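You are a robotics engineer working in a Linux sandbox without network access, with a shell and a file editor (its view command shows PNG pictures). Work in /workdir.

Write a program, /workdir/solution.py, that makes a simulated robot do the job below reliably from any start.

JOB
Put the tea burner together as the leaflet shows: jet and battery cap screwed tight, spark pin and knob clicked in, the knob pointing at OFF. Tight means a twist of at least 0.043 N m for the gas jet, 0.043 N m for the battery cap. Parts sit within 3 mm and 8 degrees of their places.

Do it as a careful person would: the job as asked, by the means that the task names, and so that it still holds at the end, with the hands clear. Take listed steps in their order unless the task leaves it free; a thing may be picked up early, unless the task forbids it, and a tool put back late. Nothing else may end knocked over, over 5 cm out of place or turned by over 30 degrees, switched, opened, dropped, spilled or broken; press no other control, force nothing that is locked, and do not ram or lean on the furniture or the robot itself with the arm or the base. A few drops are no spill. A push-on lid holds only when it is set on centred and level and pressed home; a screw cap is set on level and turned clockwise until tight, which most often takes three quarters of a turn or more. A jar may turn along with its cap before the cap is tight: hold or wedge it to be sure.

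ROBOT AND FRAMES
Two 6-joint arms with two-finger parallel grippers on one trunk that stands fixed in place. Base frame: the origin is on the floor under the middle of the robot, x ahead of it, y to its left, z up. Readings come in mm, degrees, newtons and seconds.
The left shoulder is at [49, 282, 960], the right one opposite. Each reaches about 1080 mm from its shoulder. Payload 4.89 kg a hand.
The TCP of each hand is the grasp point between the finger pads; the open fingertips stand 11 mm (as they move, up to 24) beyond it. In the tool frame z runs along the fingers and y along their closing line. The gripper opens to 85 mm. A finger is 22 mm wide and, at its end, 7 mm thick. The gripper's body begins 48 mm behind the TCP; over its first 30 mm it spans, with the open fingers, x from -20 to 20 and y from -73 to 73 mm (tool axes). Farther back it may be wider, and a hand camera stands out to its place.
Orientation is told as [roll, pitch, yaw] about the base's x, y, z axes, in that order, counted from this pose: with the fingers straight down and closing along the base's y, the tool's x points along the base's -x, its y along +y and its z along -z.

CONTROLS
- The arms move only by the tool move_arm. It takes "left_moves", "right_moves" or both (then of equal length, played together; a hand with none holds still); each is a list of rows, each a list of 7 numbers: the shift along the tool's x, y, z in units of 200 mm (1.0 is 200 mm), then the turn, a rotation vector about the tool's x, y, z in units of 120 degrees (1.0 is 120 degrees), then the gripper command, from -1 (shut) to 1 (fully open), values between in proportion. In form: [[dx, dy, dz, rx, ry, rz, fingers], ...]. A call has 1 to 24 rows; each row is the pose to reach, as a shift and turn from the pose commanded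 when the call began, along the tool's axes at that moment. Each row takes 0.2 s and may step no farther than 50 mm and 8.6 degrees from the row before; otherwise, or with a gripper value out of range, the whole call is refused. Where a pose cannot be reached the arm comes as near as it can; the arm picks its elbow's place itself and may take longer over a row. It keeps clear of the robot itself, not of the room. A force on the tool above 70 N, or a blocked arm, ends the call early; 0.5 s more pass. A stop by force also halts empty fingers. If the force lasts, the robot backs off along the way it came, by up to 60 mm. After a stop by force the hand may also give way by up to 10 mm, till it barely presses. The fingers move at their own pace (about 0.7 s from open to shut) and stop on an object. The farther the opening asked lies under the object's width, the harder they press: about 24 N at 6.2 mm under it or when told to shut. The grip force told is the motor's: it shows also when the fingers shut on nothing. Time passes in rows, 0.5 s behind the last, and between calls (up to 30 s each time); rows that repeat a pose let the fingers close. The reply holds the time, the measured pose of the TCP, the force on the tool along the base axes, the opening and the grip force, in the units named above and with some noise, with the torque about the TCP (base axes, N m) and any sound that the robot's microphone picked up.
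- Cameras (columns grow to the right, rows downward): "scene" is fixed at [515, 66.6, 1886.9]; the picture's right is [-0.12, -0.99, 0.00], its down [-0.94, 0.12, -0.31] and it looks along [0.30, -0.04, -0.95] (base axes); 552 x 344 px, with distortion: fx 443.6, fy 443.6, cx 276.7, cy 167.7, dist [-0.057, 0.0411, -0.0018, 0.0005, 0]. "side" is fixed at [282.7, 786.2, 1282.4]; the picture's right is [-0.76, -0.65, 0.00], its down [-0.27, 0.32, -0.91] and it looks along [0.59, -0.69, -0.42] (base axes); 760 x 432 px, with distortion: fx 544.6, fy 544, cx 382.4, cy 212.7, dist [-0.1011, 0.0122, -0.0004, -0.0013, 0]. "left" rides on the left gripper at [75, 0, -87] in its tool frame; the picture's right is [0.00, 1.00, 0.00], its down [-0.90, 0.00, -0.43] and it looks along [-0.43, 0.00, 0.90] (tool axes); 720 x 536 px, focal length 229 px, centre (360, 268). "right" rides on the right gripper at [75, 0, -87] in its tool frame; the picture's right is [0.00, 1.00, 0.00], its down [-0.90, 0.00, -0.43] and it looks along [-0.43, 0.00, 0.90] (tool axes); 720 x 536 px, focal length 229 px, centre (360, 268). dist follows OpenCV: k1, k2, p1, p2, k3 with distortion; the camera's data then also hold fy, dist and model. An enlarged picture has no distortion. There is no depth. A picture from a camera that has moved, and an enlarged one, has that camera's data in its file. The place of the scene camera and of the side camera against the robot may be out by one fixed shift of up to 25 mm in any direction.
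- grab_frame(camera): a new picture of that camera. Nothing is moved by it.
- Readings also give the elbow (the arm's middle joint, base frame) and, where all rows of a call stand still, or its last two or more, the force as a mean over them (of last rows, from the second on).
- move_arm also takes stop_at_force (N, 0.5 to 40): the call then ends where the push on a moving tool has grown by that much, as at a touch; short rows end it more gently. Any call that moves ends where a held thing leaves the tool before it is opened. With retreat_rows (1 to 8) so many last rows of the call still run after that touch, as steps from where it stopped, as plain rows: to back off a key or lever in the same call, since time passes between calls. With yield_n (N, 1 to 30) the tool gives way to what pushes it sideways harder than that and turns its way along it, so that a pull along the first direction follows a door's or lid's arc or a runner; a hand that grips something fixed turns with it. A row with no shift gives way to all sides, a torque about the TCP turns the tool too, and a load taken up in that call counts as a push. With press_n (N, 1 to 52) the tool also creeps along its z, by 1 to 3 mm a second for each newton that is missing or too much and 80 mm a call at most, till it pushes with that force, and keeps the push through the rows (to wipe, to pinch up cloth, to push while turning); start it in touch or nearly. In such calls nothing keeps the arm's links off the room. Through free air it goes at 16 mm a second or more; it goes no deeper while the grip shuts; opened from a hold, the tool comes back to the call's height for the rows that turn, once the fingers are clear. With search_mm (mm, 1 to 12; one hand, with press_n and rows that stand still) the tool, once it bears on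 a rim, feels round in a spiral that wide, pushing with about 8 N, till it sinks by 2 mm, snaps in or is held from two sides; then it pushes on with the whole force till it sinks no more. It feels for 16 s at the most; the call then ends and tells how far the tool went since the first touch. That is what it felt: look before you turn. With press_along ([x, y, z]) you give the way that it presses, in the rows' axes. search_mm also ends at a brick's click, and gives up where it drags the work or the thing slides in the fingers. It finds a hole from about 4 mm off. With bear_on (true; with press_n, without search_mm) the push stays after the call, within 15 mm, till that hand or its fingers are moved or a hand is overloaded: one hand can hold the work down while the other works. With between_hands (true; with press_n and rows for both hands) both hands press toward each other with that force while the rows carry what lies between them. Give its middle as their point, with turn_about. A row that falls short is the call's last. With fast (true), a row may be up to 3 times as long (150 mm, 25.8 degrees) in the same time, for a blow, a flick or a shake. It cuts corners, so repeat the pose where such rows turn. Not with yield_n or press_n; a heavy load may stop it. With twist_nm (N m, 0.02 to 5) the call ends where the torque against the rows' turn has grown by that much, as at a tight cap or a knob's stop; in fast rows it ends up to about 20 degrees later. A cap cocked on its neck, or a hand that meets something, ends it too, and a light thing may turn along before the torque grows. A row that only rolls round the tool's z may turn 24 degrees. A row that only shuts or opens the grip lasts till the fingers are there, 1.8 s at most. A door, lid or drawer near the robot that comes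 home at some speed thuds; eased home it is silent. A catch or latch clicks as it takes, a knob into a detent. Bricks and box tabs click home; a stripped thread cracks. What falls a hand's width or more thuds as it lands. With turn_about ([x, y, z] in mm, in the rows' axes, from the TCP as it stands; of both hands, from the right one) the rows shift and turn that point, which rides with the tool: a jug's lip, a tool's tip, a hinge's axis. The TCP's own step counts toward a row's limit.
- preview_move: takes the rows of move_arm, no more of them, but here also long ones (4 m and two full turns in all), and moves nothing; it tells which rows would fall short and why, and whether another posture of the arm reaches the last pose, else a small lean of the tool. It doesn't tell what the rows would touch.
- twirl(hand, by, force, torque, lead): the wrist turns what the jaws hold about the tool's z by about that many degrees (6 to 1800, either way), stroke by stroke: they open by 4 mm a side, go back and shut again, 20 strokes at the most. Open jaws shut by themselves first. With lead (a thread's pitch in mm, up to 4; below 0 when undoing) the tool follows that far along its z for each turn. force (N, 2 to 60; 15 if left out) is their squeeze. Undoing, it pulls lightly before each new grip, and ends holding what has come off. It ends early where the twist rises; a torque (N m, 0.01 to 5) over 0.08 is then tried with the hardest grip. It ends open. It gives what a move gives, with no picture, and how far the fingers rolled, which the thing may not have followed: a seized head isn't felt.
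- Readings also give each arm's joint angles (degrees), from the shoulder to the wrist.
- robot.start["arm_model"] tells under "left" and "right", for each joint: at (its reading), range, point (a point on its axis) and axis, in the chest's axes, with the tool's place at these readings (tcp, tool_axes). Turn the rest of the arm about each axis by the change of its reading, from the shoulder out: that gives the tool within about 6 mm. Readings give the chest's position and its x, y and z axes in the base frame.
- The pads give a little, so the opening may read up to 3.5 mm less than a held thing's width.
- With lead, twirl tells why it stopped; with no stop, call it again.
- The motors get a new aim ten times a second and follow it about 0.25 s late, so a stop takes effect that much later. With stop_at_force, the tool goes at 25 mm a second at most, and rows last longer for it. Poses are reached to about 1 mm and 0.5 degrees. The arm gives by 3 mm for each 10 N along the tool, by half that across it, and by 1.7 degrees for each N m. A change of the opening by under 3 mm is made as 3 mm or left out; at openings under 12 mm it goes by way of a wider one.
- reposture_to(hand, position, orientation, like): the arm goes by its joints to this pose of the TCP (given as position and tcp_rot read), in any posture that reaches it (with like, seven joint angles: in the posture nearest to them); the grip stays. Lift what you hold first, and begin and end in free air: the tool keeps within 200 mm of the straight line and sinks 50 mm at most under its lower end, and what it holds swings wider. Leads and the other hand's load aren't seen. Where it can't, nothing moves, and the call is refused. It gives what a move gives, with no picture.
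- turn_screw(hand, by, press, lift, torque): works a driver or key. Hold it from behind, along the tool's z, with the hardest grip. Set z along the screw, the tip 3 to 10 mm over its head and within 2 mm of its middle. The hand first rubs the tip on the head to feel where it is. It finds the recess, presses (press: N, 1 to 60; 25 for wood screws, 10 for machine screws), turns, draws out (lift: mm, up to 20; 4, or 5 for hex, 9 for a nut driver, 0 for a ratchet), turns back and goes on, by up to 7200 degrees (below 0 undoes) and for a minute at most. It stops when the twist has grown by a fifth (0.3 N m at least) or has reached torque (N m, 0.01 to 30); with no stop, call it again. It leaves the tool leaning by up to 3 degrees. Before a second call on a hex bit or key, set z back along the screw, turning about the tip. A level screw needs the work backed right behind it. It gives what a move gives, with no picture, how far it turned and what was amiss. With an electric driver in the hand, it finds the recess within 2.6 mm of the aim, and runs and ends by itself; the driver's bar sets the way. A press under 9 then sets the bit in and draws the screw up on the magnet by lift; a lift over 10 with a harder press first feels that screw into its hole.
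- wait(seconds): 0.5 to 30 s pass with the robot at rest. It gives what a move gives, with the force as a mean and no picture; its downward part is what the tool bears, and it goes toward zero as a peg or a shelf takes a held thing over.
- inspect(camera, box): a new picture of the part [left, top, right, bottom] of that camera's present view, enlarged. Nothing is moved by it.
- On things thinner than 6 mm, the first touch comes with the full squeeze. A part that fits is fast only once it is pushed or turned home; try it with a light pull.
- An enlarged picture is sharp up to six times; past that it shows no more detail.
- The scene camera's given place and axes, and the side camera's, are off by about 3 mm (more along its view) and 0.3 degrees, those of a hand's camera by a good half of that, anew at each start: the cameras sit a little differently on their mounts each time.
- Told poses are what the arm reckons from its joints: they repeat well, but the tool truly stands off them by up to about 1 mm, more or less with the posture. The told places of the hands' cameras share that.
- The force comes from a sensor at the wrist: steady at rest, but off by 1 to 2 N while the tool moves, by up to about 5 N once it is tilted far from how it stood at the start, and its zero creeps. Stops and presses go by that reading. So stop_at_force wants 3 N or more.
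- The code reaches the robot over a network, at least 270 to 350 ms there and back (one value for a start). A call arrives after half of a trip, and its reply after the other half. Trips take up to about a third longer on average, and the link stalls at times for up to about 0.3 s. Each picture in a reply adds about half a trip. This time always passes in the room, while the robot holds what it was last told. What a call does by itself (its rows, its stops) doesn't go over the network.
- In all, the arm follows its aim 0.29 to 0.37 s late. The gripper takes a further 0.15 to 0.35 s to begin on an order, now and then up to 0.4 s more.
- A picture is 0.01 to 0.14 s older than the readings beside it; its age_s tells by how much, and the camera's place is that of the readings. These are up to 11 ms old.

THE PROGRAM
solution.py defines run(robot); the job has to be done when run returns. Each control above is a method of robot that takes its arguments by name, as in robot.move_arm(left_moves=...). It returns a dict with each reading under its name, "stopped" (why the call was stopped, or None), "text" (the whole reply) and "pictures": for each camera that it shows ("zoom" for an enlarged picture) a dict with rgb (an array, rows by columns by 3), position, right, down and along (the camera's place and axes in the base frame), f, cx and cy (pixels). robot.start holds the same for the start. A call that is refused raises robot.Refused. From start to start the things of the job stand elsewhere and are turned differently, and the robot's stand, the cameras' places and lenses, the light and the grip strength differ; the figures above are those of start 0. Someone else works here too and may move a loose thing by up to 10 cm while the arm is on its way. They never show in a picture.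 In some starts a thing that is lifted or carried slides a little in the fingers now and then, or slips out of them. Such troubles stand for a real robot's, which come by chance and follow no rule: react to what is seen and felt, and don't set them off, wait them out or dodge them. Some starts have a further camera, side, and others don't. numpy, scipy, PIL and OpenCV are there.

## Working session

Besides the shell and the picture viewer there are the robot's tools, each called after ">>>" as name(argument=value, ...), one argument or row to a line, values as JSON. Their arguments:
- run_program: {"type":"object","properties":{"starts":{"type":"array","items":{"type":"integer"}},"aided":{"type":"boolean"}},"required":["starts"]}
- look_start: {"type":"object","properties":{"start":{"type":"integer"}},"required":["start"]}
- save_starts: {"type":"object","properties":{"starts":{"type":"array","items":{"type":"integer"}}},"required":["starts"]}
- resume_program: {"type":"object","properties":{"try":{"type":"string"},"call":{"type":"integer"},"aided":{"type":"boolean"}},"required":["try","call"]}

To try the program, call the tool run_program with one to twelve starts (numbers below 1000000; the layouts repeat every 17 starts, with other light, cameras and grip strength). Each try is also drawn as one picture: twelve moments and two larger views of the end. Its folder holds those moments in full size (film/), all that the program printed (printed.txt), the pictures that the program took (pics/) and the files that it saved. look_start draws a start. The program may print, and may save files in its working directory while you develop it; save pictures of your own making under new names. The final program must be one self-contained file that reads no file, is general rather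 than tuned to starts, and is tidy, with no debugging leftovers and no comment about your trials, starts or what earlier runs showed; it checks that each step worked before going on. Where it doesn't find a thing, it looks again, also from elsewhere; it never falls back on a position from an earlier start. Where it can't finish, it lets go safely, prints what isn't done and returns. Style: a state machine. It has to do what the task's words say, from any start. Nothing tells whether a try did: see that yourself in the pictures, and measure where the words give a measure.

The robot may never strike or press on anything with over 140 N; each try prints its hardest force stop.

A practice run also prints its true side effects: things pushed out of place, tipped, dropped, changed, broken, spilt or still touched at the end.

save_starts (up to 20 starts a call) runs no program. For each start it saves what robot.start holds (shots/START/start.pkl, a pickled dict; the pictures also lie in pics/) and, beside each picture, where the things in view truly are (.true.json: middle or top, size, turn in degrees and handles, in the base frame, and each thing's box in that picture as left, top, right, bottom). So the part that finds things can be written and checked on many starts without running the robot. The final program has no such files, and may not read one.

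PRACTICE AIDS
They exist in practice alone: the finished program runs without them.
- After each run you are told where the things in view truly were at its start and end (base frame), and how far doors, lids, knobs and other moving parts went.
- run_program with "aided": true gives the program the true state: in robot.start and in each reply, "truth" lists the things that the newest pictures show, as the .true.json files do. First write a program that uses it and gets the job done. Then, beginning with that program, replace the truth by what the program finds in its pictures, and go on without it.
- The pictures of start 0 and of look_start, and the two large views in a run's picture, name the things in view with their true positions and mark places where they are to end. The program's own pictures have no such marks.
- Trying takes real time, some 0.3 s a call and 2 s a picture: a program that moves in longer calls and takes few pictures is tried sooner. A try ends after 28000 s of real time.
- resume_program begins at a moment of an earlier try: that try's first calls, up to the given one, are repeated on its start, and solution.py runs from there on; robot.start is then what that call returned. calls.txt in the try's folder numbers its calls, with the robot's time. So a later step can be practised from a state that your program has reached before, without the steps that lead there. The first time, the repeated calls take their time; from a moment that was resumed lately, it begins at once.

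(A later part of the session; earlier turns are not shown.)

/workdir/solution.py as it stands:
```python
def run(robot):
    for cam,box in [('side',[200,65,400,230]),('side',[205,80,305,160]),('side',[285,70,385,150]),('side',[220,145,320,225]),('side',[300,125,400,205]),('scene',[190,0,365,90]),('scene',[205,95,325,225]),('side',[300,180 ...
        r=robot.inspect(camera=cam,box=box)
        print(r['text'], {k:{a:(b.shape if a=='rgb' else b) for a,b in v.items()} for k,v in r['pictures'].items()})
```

View /workdir/runs/002_start0/film.png

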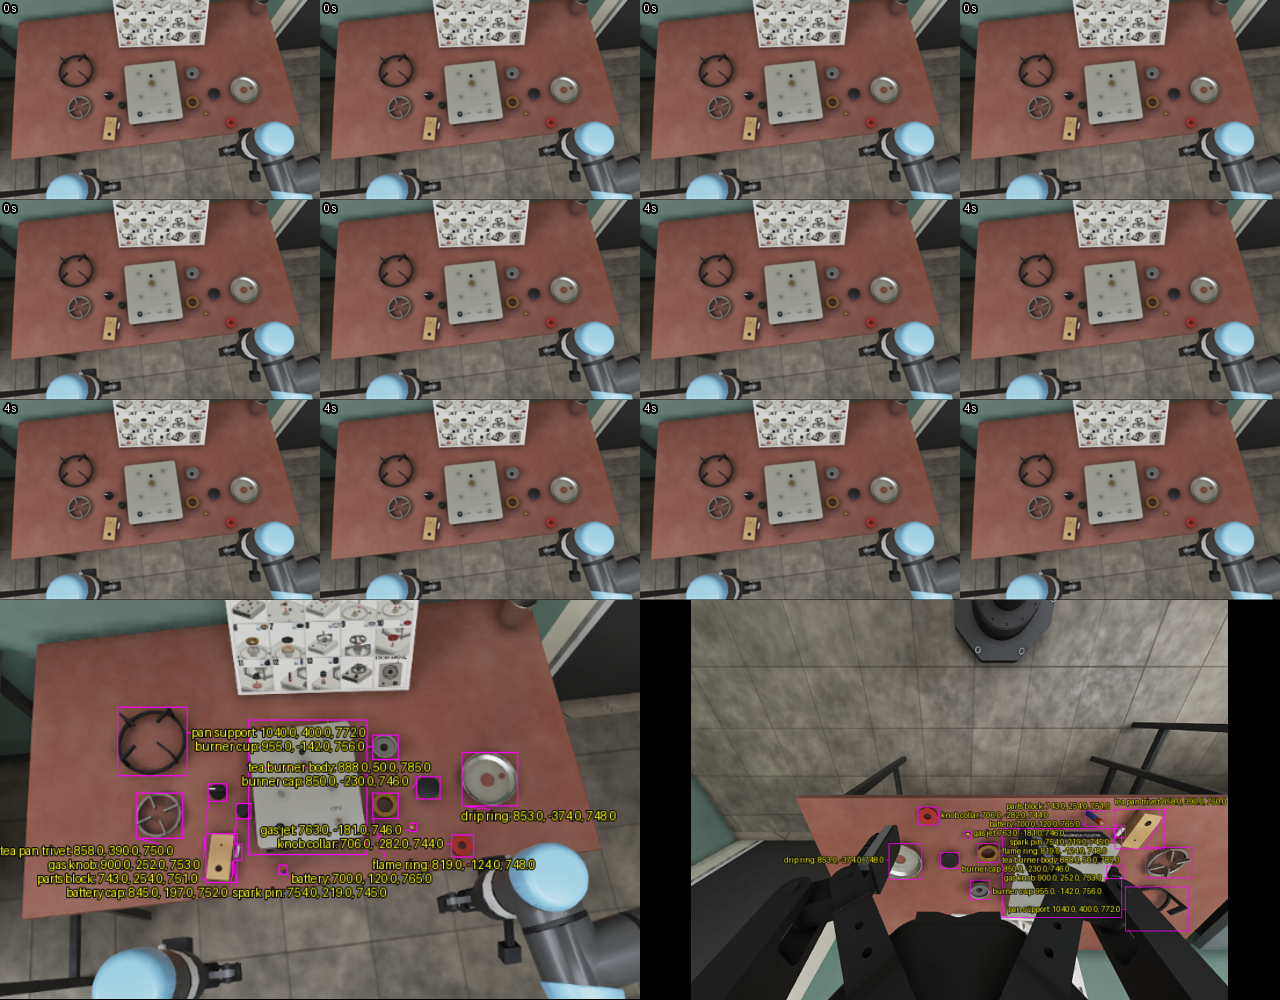

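View /workdir/runs/002_start0/pics/001_zoom.png

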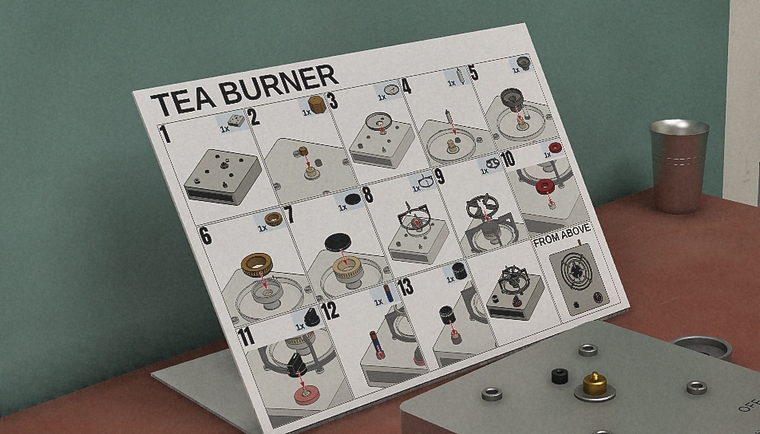

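View /workdir/runs/002_start0/pics/008_zoom.png

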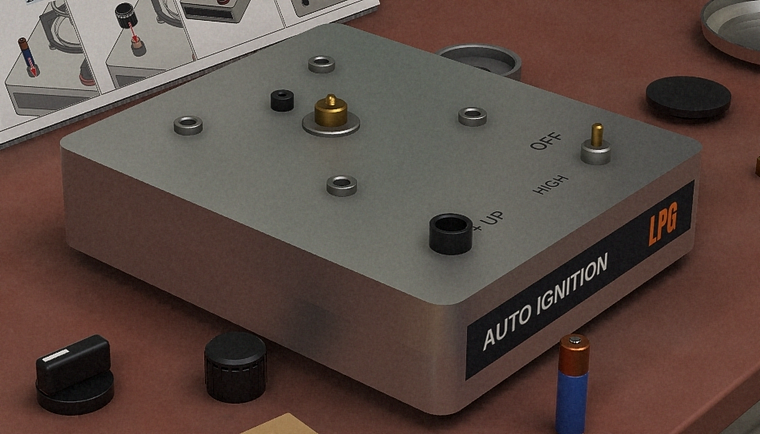

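```bash
mkdir -p /workdir/dev; cd /workdir/dev; cat > lib0.py <<'E'
import math, json
import numpy as np
import cv2
from scipy.spatial.transform import Rotation as Rot

R0 = np.diag([-1.0, 1.0, -1.0])

def rot_of(rpy):
    return Rot.from_euler('xyz', rpy, degrees=True).as_matrix() @ R0

def rpy_of(R):
    return Rot.from_matrix(R @ R0.T).as_euler('xyz', degrees=True)

def Rz(a): return Rot.from_euler('z', a, degrees=True).as_matrix()
def Ry(a): return Rot.from_euler('y', a, degrees=True).as_matrix()
def Rx(a): return Rot.from_euler('x', a, degrees=True).as_matrix()

def project(pic, P):
    P = np.asarray(P, float) - pic['position']
    x, y, z = P @ pic['right'], P @ pic['down'], P @ pic['along']
    return np.stack([pic['cx'] + pic['f'] * x / z, pic['cy'] + pic.get('fy', pic['f']) * y / z], -1)

class Bot:
    def __init__(s, robot):
        s.r = robot; s.last = robot.start
        s.open = {'left': 85.0, 'right': 85.0}
        s.cmd = {h: s.pose(h) for h in ('left', 'right')}
    def pose(s, h):
        return np.array(s.last[h + '_position'], float), rot_of(s.last[h + '_tcp_rot'])
    def call(s, name, **k):
        r = getattr(s.r, name)(**k)
        if 'left_position' in r: s.last = r
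        return r
    def move(s, h, p, R=None, w=None, step=40.0, astep=8.0, hold=0, **k):
        p = np.array(p, float)
        if w is not None: s.open[h] = w
        g = float(np.clip(s.open[h] / 42.5 - 1, -1, 1))
        p0, Ra = s.cmd[h]
        if R is None: R = Ra
        rv = Rot.from_matrix(Ra.T @ R).as_rotvec()
        n = max(1, int(math.ceil(max(np.linalg.norm(p - p0) / step, np.degrees(np.linalg.norm(rv)) / astep))))
        path = [(p0 + (p - p0) * i / n, Ra @ Rot.from_rotvec(rv * i / n).as_matrix()) for i in range(1, n + 1)] + [(p, R)] * hold
        while path:
            part, path = path[:24], path[24:]
            pc, Rc = s.cmd[h]
            rows = [list(Rc.T @ (q - pc) / 200) + list(np.degrees(Rot.from_matrix(Rc.T @ Q).as_rotvec()) / 120) + [g] for q, Q in part]
            r = s.call('move_arm', **{h + '_moves': [[float(v) for v in x] for x in rows]}, **k)
            if r['stopped'] or 'press_n' in k:
                s.cmd[h] = s.pose(h)
                if r['stopped']: break
            else:
                s.cmd[h] = part[-1]
        return r
    def zoom(s, h, P, size, pic=None):
        p, R = s.pose(h)
        cam = dict(position=p + R @ [75, 0, -87], right=R @ [0, 1, 0], down=R @ [-0.9023, 0, -0.4311], along=R @ [-0.4311, 0, 0.9023], f=229, cx=360, cy=268)
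        u, v = project(cam, P)
        d = (np.array(P) - cam['position']) @ cam['along']
        hh = max(45, size / 2 / d * 229); ww = hh * 720 / 536
        box = [int(max(0, u - ww)), int(max(0, v - hh)), int(min(720, u + ww)), int(min(536, v + hh))]
        return s.call('inspect', camera=h, box=box)
E
cat > e1.py <<'E'
def run(robot):
    b = Bot(robot)
    r = b.move('right', [800, -100, 1050], rot_of([0, 0, 0]))
    print(r['text']); print(r['pictures'].keys())
    r = b.move('right', [1000, 20, 1000], rot_of([0, -45, 0]))
    print(r['text'])
    r = b.call('grab_frame', camera='right')
    print(r['text'], r.keys())
    r = b.move('right', [1030, 20, 930], rot_of([0, -70, 0]))
    print(r['text'])
    r = b.call('grab_frame', camera='right')
E
cat lib0.py e1.py > ../solution.py
```

```text
(no output)
```

>>> run_program(
  starts=[0],
  aided=true,
)

```text
start 0: the program ran to its end; ended at 7 s after 5 calls; force stops 0; side effects: none; picture: runs/003_start0/film.png
truly, at the start (base frame, mm): tea burner body middle [888.0, 50.0, 785.0], turned -90.0 degrees; drip ring middle [853.0, -374.0, 748.0], turned -171.0 degrees; burner cup middle [955.0, -142.0, 756.0], turned 79.0 degrees; flame ring middle [819.0, -124.0, 748.0], turned 178.0 degrees; burner cap middle [850.0, -230.0, 746.0], turned -155.0 degrees; pan support middle [1040.0, 400.0, 772.0], turned 1.0 degrees; tea pan trivet middle [858.0, 390.0, 750.0], turned -70.0 degrees; knob collar middle [706.0, -282.0, 744.0], turned 166.0 degrees; battery middle [700.0, 120.0, 765.0], turned 123.0 degrees; gas jet middle [763.0, -181.0, 746.0], turned -120.0 degrees; spark pin middle [754.0, 219.0, 745.0], turned 161.0 degrees; gas knob middle [900.0, 252.0, 753.0], turned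 -8.0 degrees; battery cap middle [845.0, 197.0, 752.0], turned 84.0 degrees; parts block middle [743.0, 254.0, 751.0], turned -101.0 degrees
truly, at the end (base frame, mm): tea burner body middle [888.0, 50.0, 785.0], turned -90.0 degrees; drip ring middle [853.0, -374.0, 748.0], turned -171.0 degrees; burner cup middle [955.0, -142.0, 756.0], turned 79.0 degrees; flame ring middle [819.0, -124.0, 748.0], turned 178.0 degrees; burner cap middle [850.0, -230.0, 746.0], turned -155.0 degrees; pan support middle [1040.0, 400.0, 772.0], turned 1.0 degrees; tea pan trivet middle [858.0, 390.0, 750.0], turned -70.0 degrees; knob collar middle [706.0, -282.0, 744.0], turned 166.0 degrees; battery middle [700.0, 120.0, 765.0], turned 123.0 degrees; gas jet middle [763.0, -181.0, 746.0], turned -120.0 degrees; spark pin middle [754.0, 219.0, 745.0], turned 161.0 degrees; gas knob middle [900.0, 252.0, 753.0], turned -8.0 degrees; battery cap middle [845.0, 197.0, 752.0], turned 84.0 degrees; leaflet middle [1221.0, -30.0, 873.0], turned -95.0 degrees; parts block middle [743.0, 254.0, 751.0], turned -101.0 degrees
time: 2.2
left_position: [500.9, 251.7, 1050.1]
left_tcp_rot: [0.0, 0.0, 0.0]
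left_wrist_force: [-0.2, 0.5, -0.1]
left_torque: [-0.06, -0.01, 0.0]
left_grip_width: 85.3
left_gripper_force: 0.0
left_joint angles: [4.4, -3.8, 0.0, 107.4, 103.6, 90.0, 4.4]
left_elbow: [30.9, 414.9, 1384.1]
right_position: [799.4, -99.6, 1050.0]
right_tcp_rot: [-0.1, 0.0, 0.0]
right_wrist_force: [-0.2, 0.9, 0.1]
right_torque: [-0.12, -0.02, 0.01]
right_grip_width: 85.3
right_gripper_force: 0.1
right_joint angles: [13.9, 45.8, 0.0, 39.0, 84.7, 90.1, 13.8]
right_elbow: [354.1, -340.1, 1255.9]
right joints allow a turn about the tool's z of: [160.0, -180.0]
chest position: [-0.2, 0.1, 959.9]
chest axes: [[1.0, 0.0001, 0.0001], [-0.0001, 1.0, -0.0001], [-0.0001, 0.0001, 1.0]]
dict_keys([])
time: 4.4
left_position: [500.8, 251.9, 1050.1]
left_tcp_rot: [0.0, 0.0, 0.0]
left_wrist_force: [-0.1, 0.5, -0.1]
left_torque: [-0.05, 0.02, -0.03]
left_grip_width: 85.3
left_gripper_force: 0.1
left_joint angles: [4.4, -3.9, 0.0, 107.4, 103.6, 90.0, 4.4]
left_elbow: [30.9, 414.9, 1384.1]
right_position: [998.9, 19.9, 1001.3]
right_tcp_rot: [-0.2, -44.8, -0.1]
right_wrist_force: [1.4, 0.1, 1.8]
right_torque: [-0.01, 0.35, 0.04]
right_grip_width: 85.3
right_gripper_force: 0.0
right_joint angles: [21.1, 76.1, 0.0, 7.6, 126.4, 104.9, 15.4]
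right_elbow: [442.2, -265.1, 1062.1]
right joints allow a turn about the tool's z of: [160.0, -190.0]
chest position: [-0.3, 0.1, 959.9]
chest axes: [[1.0, 0.0001, 0.0002], [-0.0001, 1.0, -0.0001], [-0.0002, 0.0001, 1.0]]
taken dict_keys(['stopped', 'text', 'taken', 'truth', 'pictures'])
time: 6.7
left_position: [501.2, 251.7, 1049.9]
left_tcp_rot: [0.0, 0.0, 0.0]
left_wrist_force: [-0.4, 0.2, -0.1]
left_torque: [-0.01, -0.05, -0.02]
left_grip_width: 85.3
left_gripper_force: 0.1
left_joint angles: [4.4, -3.8, 0.0, 107.4, 103.6, 90.0, 4.4]
left_elbow: [30.9, 414.9, 1384.1]
right_position: [1029.4, 19.9, 929.7]
right_tcp_rot: [0.4, -69.8, -0.3]
right_wrist_force: [0.8, 1.2, 2.7]
right_torque: [-0.09, 0.49, -0.11]
right_grip_width: 85.3
right_gripper_force: 0.1
right_joint angles: [21.7, 90.3, 0.0, 5.2, 163.9, 110.2, 7.9]
right_elbow: [452.1, -255.9, 958.0]
right joints allow a turn about the tool's z of: [160.0, -180.0]
chest position: [-0.0, 0.0, 959.9]
chest axes: [[1.0, 0.0, -0.0001], [0.0, 1.0, 0.0], [0.0001, 0.0, 1.0]]
```

```bash
cd /workdir; ls runs/003_start0/pics
```

```text
000_left.json
000_left.png
000_right.json
000_right.png
000_scene.json
000_scene.png
000_side.json
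000_side.png
003_right.json
003_right.png
006_right.json
006_right.png
```

View /workdir/runs/003_start0/pics/003_right.png

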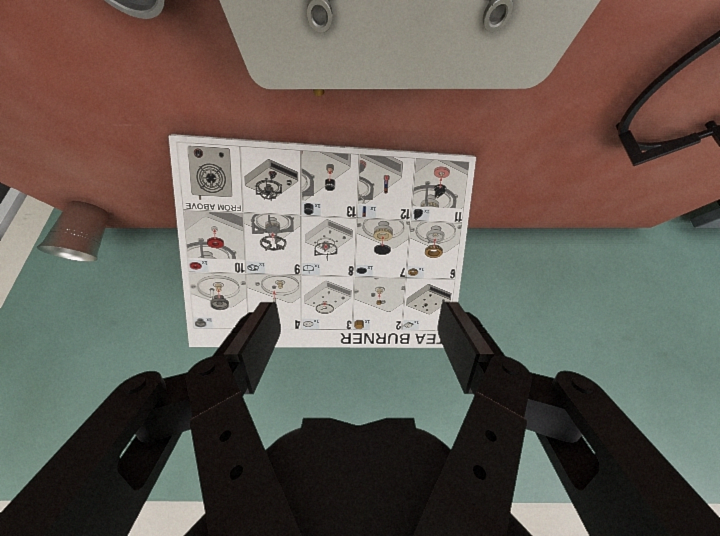

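View /workdir/runs/003_start0/pics/006_right.png

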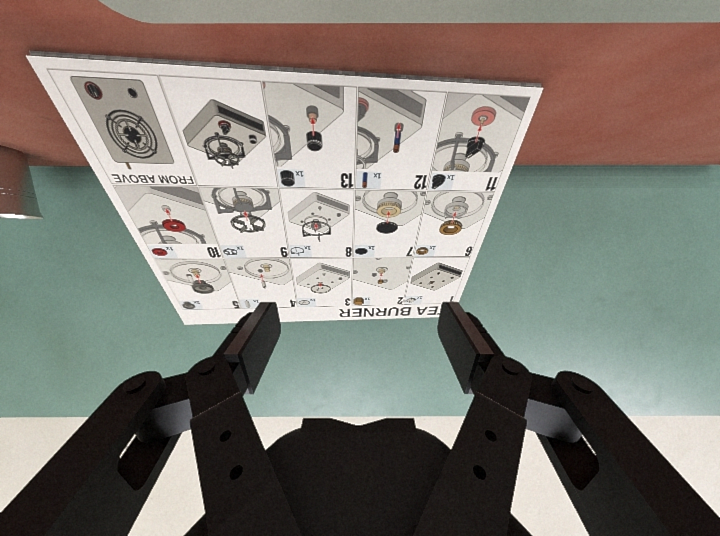

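```bash
cd /workdir/dev; cat > e2.py <<'E'
def run(robot):
    b = Bot(robot)
    T = {t['name']: t for t in robot.start['truth']} if isinstance(robot.start['truth'], list) else robot.start['truth']
    print(T)
    r = b.move('right', [800, -100, 1050], rot_of([0, 0, 0]))
    r = b.move('right', [1000, 20, 1000], rot_of([0, -45, 0]))
    for y in (145, 205, 262):
        for x in (175, 265, 360):
            b.call('inspect', camera='right', box=[x, y, x + 115, y + 75])
    b.move('right', [800, -100, 1050], rot_of([0, 0, 0]))
    for n in ['drip ring', 'burner cup', 'flame ring', 'burner cap', 'knob collar', 'gas jet']:
        c = np.array(T[n]['centre']); sz = max(T[n]['size']) * 1.2
        b.move('right', [c[0] + 40, c[1], 860], rot_of([0, 0, 0]))
        b.zoom('right', c, sz)
        b.move('right', [c[0] - 50, c[1], 830], rot_of([0, -25, 0]))
        b.zoom('right', c, sz)
        b.move('right', [c[0] - 50, c[1], 880], rot_of([0, 0, 0]))
    b.move('right', [560, -300, 1050], rot_of([0, 0, 0]))
    for n in ['pan support', 'tea pan trivet', 'gas knob', 'battery cap', 'spark pin', 'parts block', 'battery']:
        c = np.array(T[n]['centre']); sz = max(T[n]['size']) * 1.2
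        b.move('left', [min(c[0] + 40, 960), c[1], 880], rot_of([0, 0, 0]))
        b.zoom('left', c, sz)
        b.move('left', [c[0] - 50, c[1], 860], rot_of([0, -25, 0]))
        b.zoom('left', c, sz)
        b.move('left', [c[0] - 50, c[1], 900], rot_of([0, 0, 0]))
    b.move('left', [900, 50, 930], rot_of([0, 0, 0]))
    b.call('grab_frame', camera='left')
E
cat lib0.py e2.py > ../solution.py
```

```text
(no output)
```

>>> run_program(
  starts=[0],
  aided=true,
)

```text
start 0: the program ran to its end; ended at 99 s after 80 calls; force stops 0; side effects: none; picture: runs/004_start0/film.png
truly, at the start (base frame, mm): tea burner body middle [888.0, 50.0, 785.0], turned -90.0 degrees; drip ring middle [853.0, -374.0, 748.0], turned -171.0 degrees; burner cup middle [955.0, -142.0, 756.0], turned 79.0 degrees; flame ring middle [819.0, -124.0, 748.0], turned 178.0 degrees; burner cap middle [850.0, -230.0, 746.0], turned -155.0 degrees; pan support middle [1040.0, 400.0, 772.0], turned 1.0 degrees; tea pan trivet middle [858.0, 390.0, 750.0], turned -70.0 degrees; knob collar middle [706.0, -282.0, 744.0], turned 166.0 degrees; battery middle [700.0, 120.0, 765.0], turned 123.0 degrees; gas jet middle [763.0, -181.0, 746.0], turned -120.0 degrees; spark pin middle [754.0, 219.0, 745.0], turned 161.0 degrees; gas knob middle [900.0, 252.0, 753.0], turned -8.0 degrees; battery cap middle [845.0, 197.0, 752.0], turned 84.0 degrees; parts block middle [743.0, 254.0, 751.0], turned -101.0 degrees
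truly, at the end (base frame, mm): tea burner body middle [888.0, 50.0, 785.0], turned -90.0 degrees; drip ring middle [818.0, -326.0, 748.0], turned -172.0 degrees; burner cup middle [955.0, -142.0, 756.0], turned 79.0 degrees; flame ring middle [819.0, -124.0, 748.0], turned 178.0 degrees; burner cap middle [850.0, -230.0, 746.0], turned -155.0 degrees; pan support middle [1040.0, 400.0, 772.0], turned 1.0 degrees; tea pan trivet middle [858.0, 390.0, 750.0], turned -70.0 degrees; knob collar middle [706.0, -282.0, 744.0], turned 166.0 degrees; battery middle [700.0, 120.0, 765.0], turned 123.0 degrees; gas jet middle [763.0, -181.0, 746.0], turned -120.0 degrees; spark pin middle [754.0, 219.0, 745.0], turned 161.0 degrees; gas knob middle [900.0, 252.0, 753.0], turned -8.0 degrees; battery cap middle [845.0, 197.0, 752.0], turned 84.0 degrees; parts block middle [743.0, 254.0, 751.0], turned -101.0 degrees; leaflet middle [1221.0, -30.0, 873.0], turned -95.0 degrees
{'tea burner body': {'name': 'tea burner body', 'centre': [888.0, 50.0, 785.0], 'size': [230.0, 295.0, 90.0], 'yaw': -90.0, 'tilt': 0, 'foot_top_z': [740.0, 830.0]}, 'drip ring': {'name': 'drip ring', 'centre': [853.0, -374.0, 748.0], 'size': [131.0, 131.0, 16.0], 'yaw': -171.0, 'tilt': 0, 'foot_top_z': [740.0, 756.0]}, 'burner cup': {'name': 'burner cup', 'centre': [955.0, -142.0, 756.0], 'size': [58.0, 58.0, 33.0], 'yaw': 79.0, 'tilt': 0, 'foot_top_z': [740.0, 773.0]}, 'flame ring': {'name': 'flame ring', 'centre': [819.0, -124.0, 748.0], 'size': [58.0, 58.0, 16.0], 'yaw': 178.0, 'tilt': 0, 'foot_top_z': [740.0, 756.0]}, 'burner cap': {'name': 'burner cap', 'centre': [850.0, -230.0, 746.0], 'size': [54.0, 54.0, 12.0], 'yaw': -155.0, 'tilt': 0, 'foot_top_z': [740.0, 752.0]}, 'pan support': {'name': 'pan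 support', 'centre': [1040.0, 400.0, 772.0], 'size': [164.0, 164.0, 64.0], 'yaw': 1.0, 'tilt': 0, 'foot_top_z': [740.0, 804.0]}, 'tea pan trivet': {'name': 'tea pan trivet', 'centre': [858.0, 390.0, 750.0], 'size': [105.0, 105.0, 21.0], 'yaw': -70.0, 'tilt': 0, 'foot_top_z': [740.0, 761.0]}, 'knob collar': {'name': 'knob collar', 'centre': [706.0, -282.0, 744.0], 'size': [48.0, 48.0, 8.0], 'yaw': 166.0, 'tilt': 0, 'foot_top_z': [740.0, 748.0]}, 'battery': {'name': 'battery', 'centre': [700.0, 120.0, 765.0], 'size': [14.0, 14.0, 50.0], 'yaw': 123.0, 'tilt': 0, 'foot_top_z': [740.0, 790.0]}, 'gas jet': {'name': 'gas jet', 'centre': [763.0, -181.0, 746.0], 'size': [14.0, 16.0, 12.0], 'yaw': -120.0, 'tilt': 0, 'foot_top_z': [740.0, 751.0]}, 'spark pin': {'name': 'spark pin', 'centre': [754.0, 219.0, 745.0], 'size': [10.0, 10.0, 39.0], 'yaw': 161.0, 'tilt': 90, 'foot_top_z': [740.0, 750.0]}, 'gas knob': {'name': 'gas knob', 'centre': [900.0, 252.0, 753.0], 'size': [38.0, 38.0, 26.0], 'yaw': -8.0, 'tilt': 0, 'foot_top_z': [740.0, 766.0]}, 'battery cap': {'name': 'battery cap', 'centre': [845.0, 197.0, 752.0], 'size': [30.0, 30.0, 24.0], 'yaw': 84.0, 'tilt': 0, 'foot_top_z': [740.0, 764.0]}, 'parts block': {'name': 'parts block', 'centre': [743.0, 254.0, 751.0], 'size': [50.0, 100.0, 22.0], 'yaw': -101.0, 'tilt': 0, 'foot_top_z': [740.0, 762.0]}}
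```

```bash
cd /workdir; cat > dev/mont.py <<'E'
import sys,glob,cv2,numpy as np
def mont(files,out,cols=3,w=None,rot=False,label=True):
    ims=[]
    for f in files:
        im=cv2.imread(f) if isinstance(f,str) else f
        if rot: im=im[::-1,::-1].copy()
        if w: im=cv2.resize(im,(w,int(im.shape[0]*w/im.shape[1])),interpolation=cv2.INTER_AREA if w<im.shape[1] else cv2.INTER_CUBIC)
        if label and isinstance(f,str): cv2.putText(im,f.split('/')[-1][:-4],(3,14),0,0.5,(0,255,255),1)
        ims.append(im)
    H=max(i.shape[0] for i in ims);W=max(i.shape[1] for i in ims)
    rows=(len(ims)+cols-1)//cols
    M=np.zeros((rows*H,cols*W,3),np.uint8)
    for k,i in enumerate(ims): M[k//cols*H:k//cols*H+i.shape[0],k%cols*W:k%cols*W+i.shape[1]]=i
    cv2.imwrite(out,M)
if __name__=='__main__':
    out,cols,w,rot=sys.argv[1:5]
    mont(sys.argv[5:],out,int(cols),int(w),int(rot))
E
ls runs/004_start0/pics/*zoom.png | tr '\n' ' '; cd runs/004_start0/pics; F=$(ls *zoom.png); A=($F); python3 /workdir/dev/mont.py /tmp/a.png 3 660 1 ${A[8]} ${A[7]} ${A[6]} ${A[5]} ${A[4]} ${A[3]};  python3 /workdir/dev/mont.py /tmp/b.png 3 660 1 ${A[2]} ${A[1]} ${A[0]}
```

```text
runs/004_start0/pics/003_zoom.png runs/004_start0/pics/004_zoom.png runs/004_start0/pics/006_zoom.png runs/004_start0/pics/007_zoom.png runs/004_start0/pics/008_zoom.png runs/004_start0/pics/009_zoom.png runs/004_start0/pics/010_zoom.png runs/004_start0/pics/011_zoom.png runs/004_start0/pics/012_zoom.png runs/004_start0/pics/016_zoom.png runs/004_start0/pics/018_zoom.png runs/004_start0/pics/022_zoom.png runs/004_start0/pics/025_zoom.png runs/004_start0/pics/028_zoom.png runs/004_start0/pics/031_zoom.png runs/004_start0/pics/034_zoom.png runs/004_start0/pics/037_zoom.png runs/004_start0/pics/040_zoom.png runs/004_start0/pics/043_zoom.png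 runs/004_start0/pics/046_zoom.png runs/004_start0/pics/049_zoom.png runs/004_start0/pics/054_zoom.png runs/004_start0/pics/056_zoom.png runs/004_start0/pics/060_zoom.png runs/004_start0/pics/062_zoom.png runs/004_start0/pics/066_zoom.png runs/004_start0/pics/068_zoom.png runs/004_start0/pics/072_zoom.png runs/004_start0/pics/074_zoom.png runs/004_start0/pics/078_zoom.png runs/004_start0/pics/080_zoom.png runs/004_start0/pics/084_zoom.png runs/004_start0/pics/086_zoom.png runs/004_start0/pics/090_zoom.png runs/004_start0/pics/092_zoom.png 
```

View /tmp/a.png

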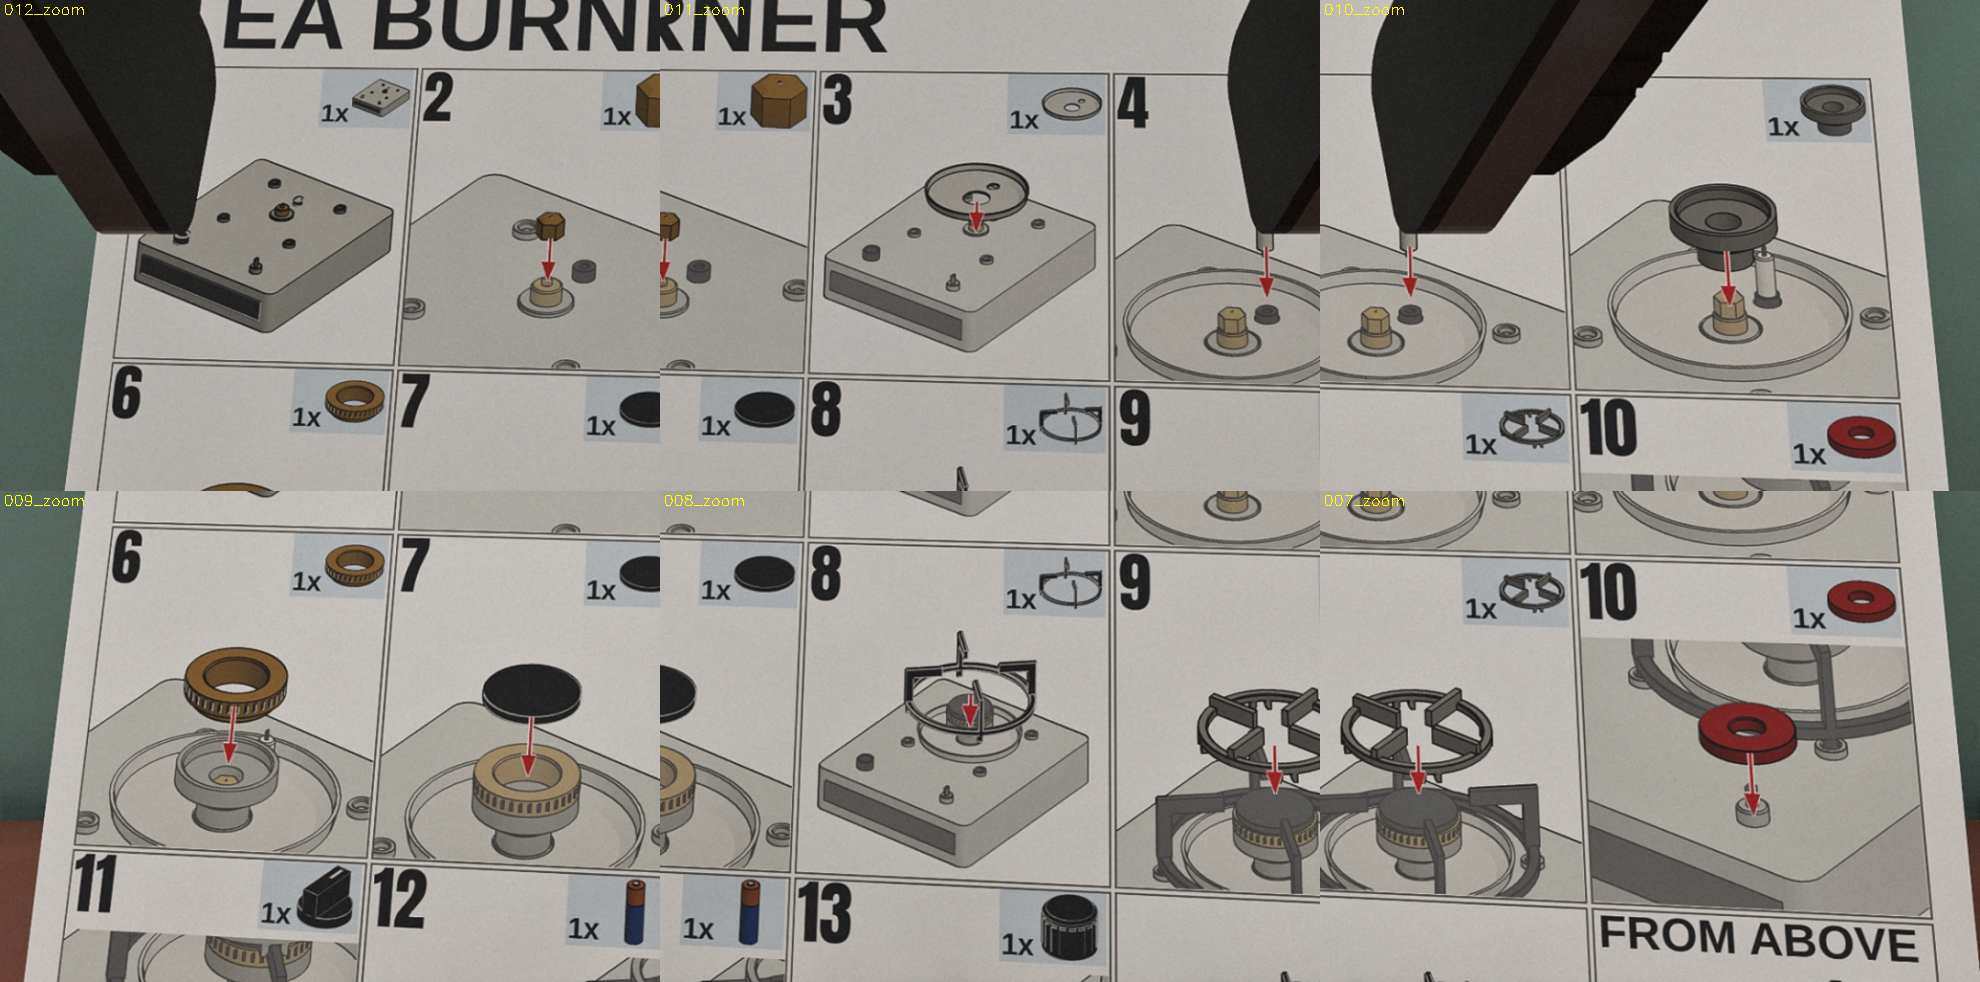

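View /tmp/b.png

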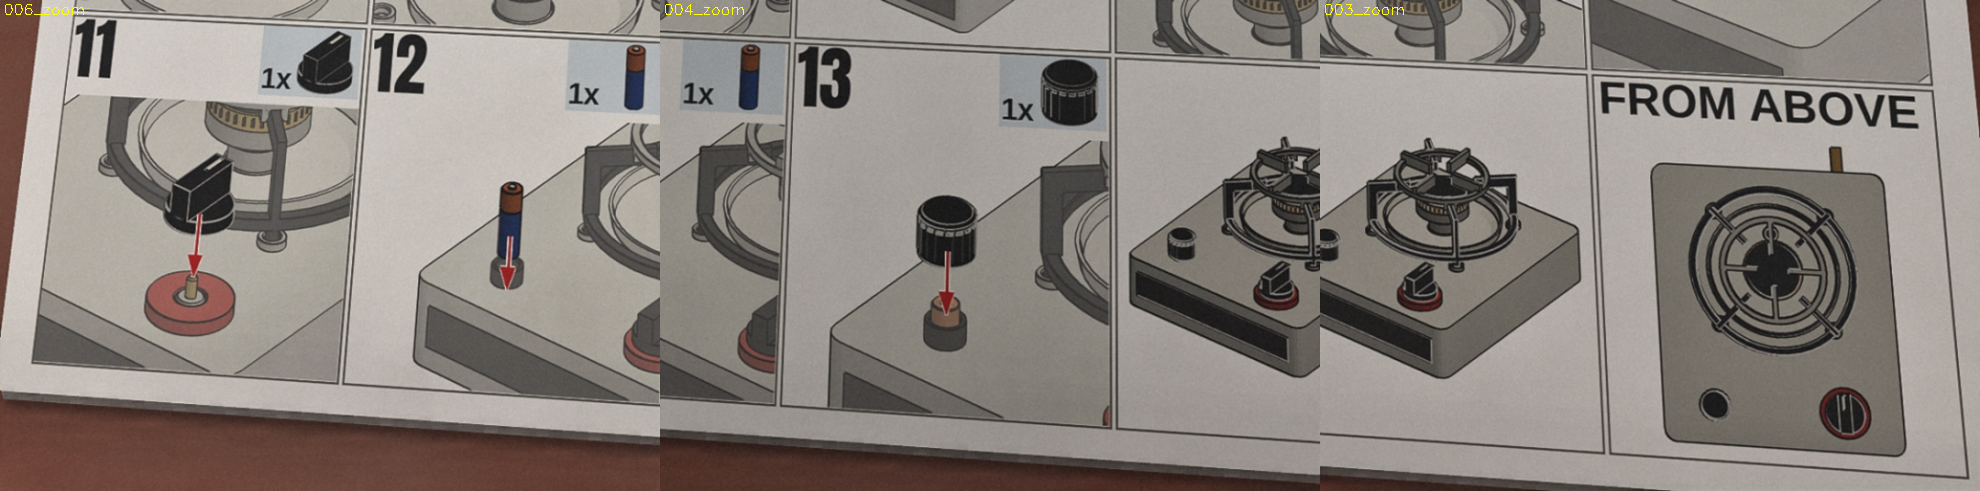

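```bash
cd /workdir/runs/004_start0/pics; F=$(ls *zoom.png); A=($F); python3 /workdir/dev/mont.py /tmp/a.png 4 480 1 ${A[@]:9:12};  python3 /workdir/dev/mont.py /tmp/b.png 4 480 1 ${A[@]:21:14} $(ls *left.png | tail -1)
```

```text
(no output)
```

View /tmp/a.png

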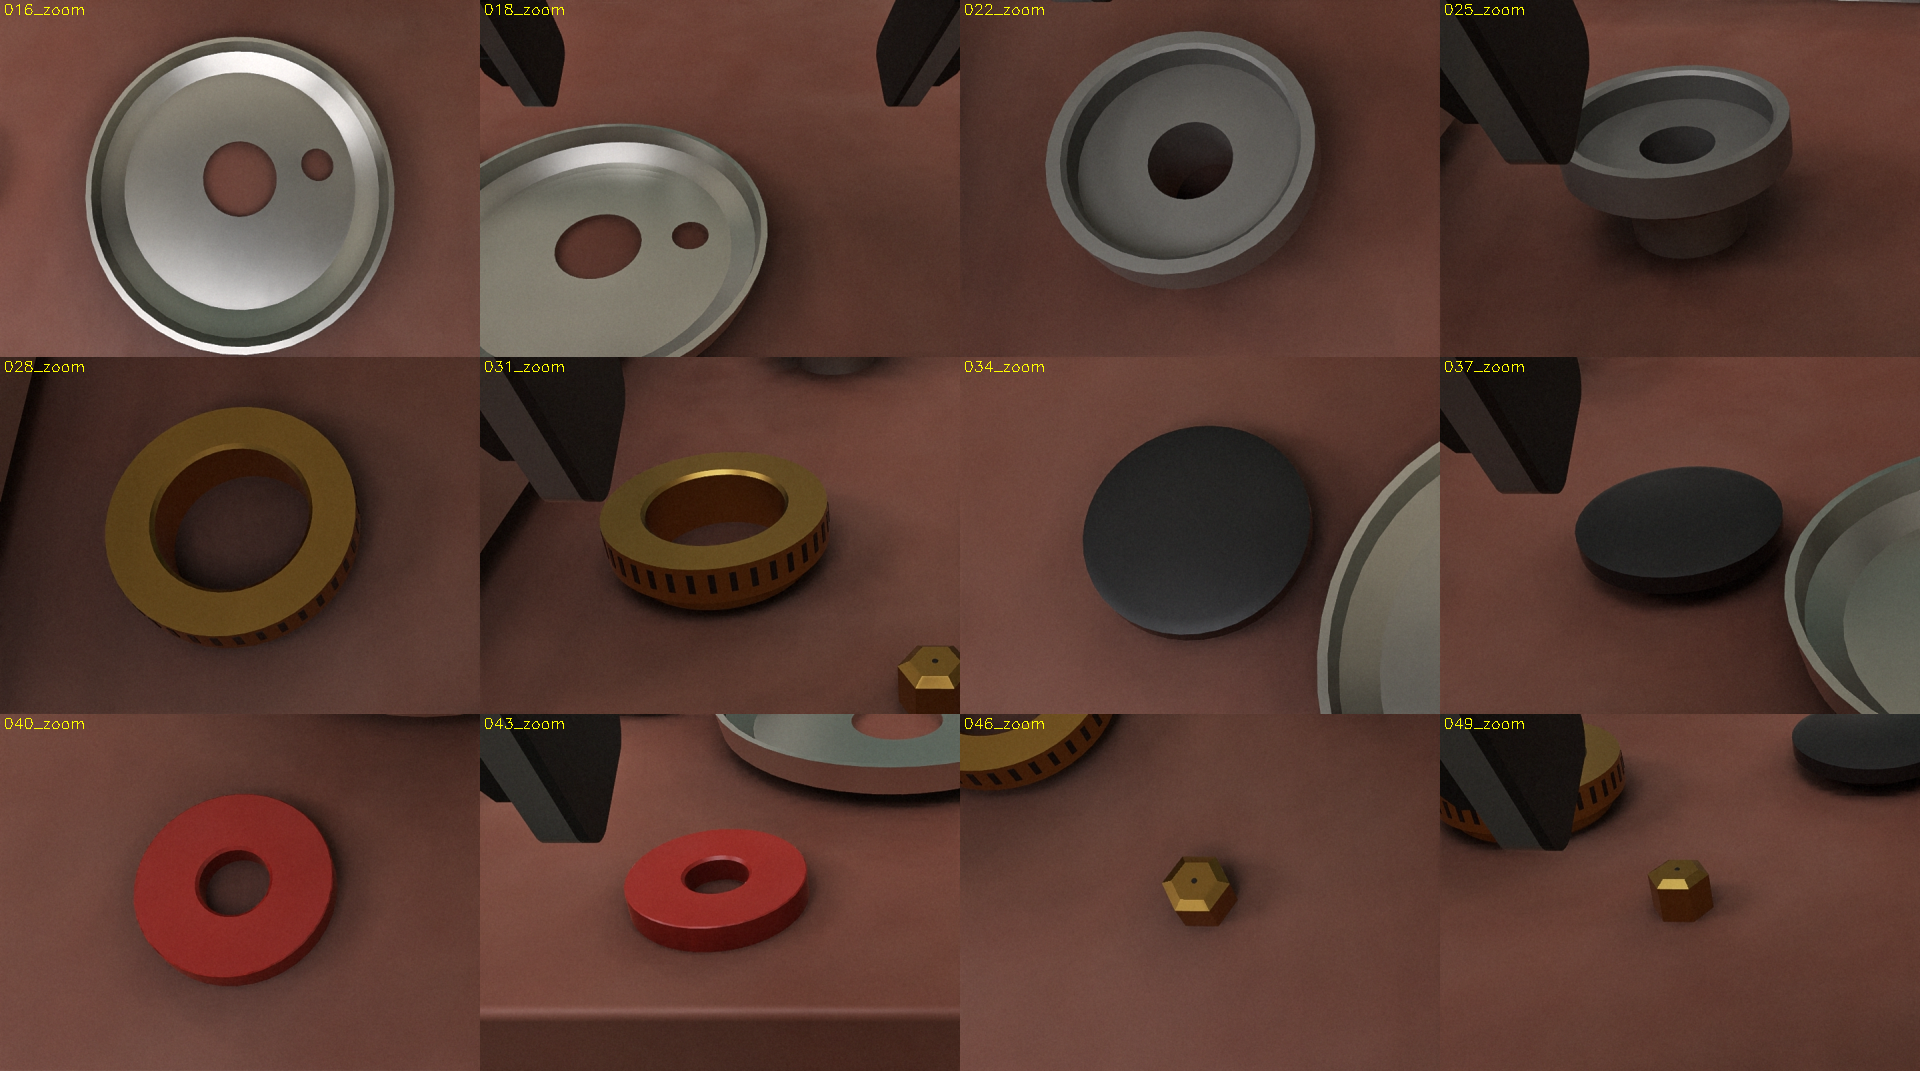

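View /tmp/b.png

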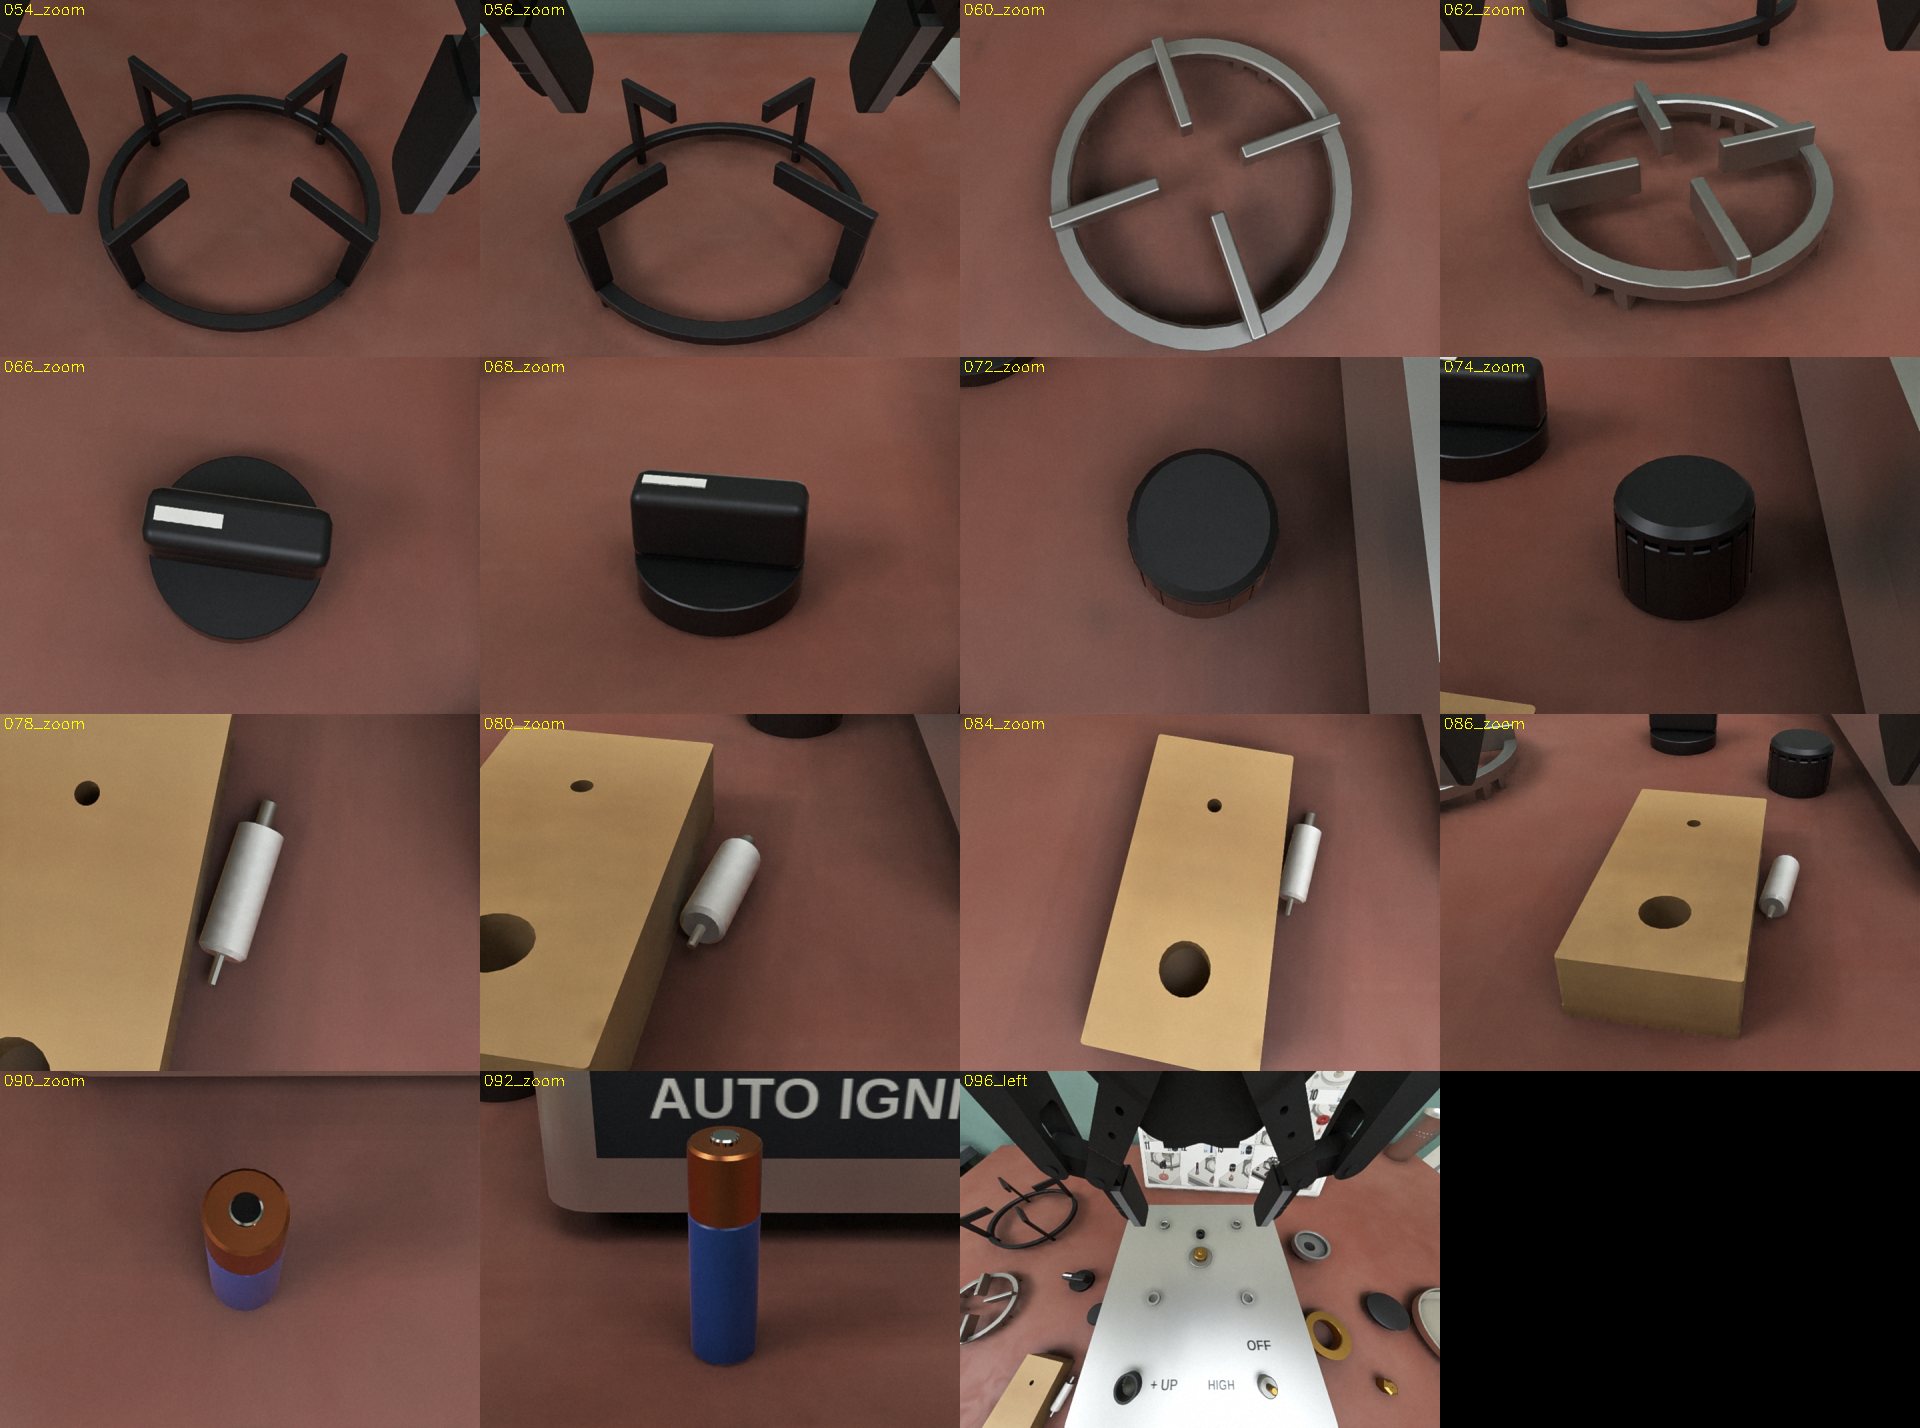

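```bash
cd /workdir; cat > dev/vs.py <<'E'
import sys,pickle,cv2
sys.path.insert(0,'/workdir/dev')
from mont import mont
ims=[]
for s in map(int,sys.argv[3:]):
    st=pickle.load(open(f'/workdir/shots/{s}/start.pkl','rb'))
    if sys.argv[2] not in st['pictures']: continue
    im=st['pictures'][sys.argv[2]]['rgb'][...,::-1].copy(); cv2.putText(im,str(s),(3,14),0,0.5,(0,255,255),1); ims.append(im)
mont(ims,sys.argv[1],3,640)
E
python3 dev/vs.py /tmp/a.png scene 1 2 3 4 5 6 7 8 9;python3 dev/vs.py /tmp/b.png scene 10 11 12 13 14 15 16
```

```text
(no output)
```

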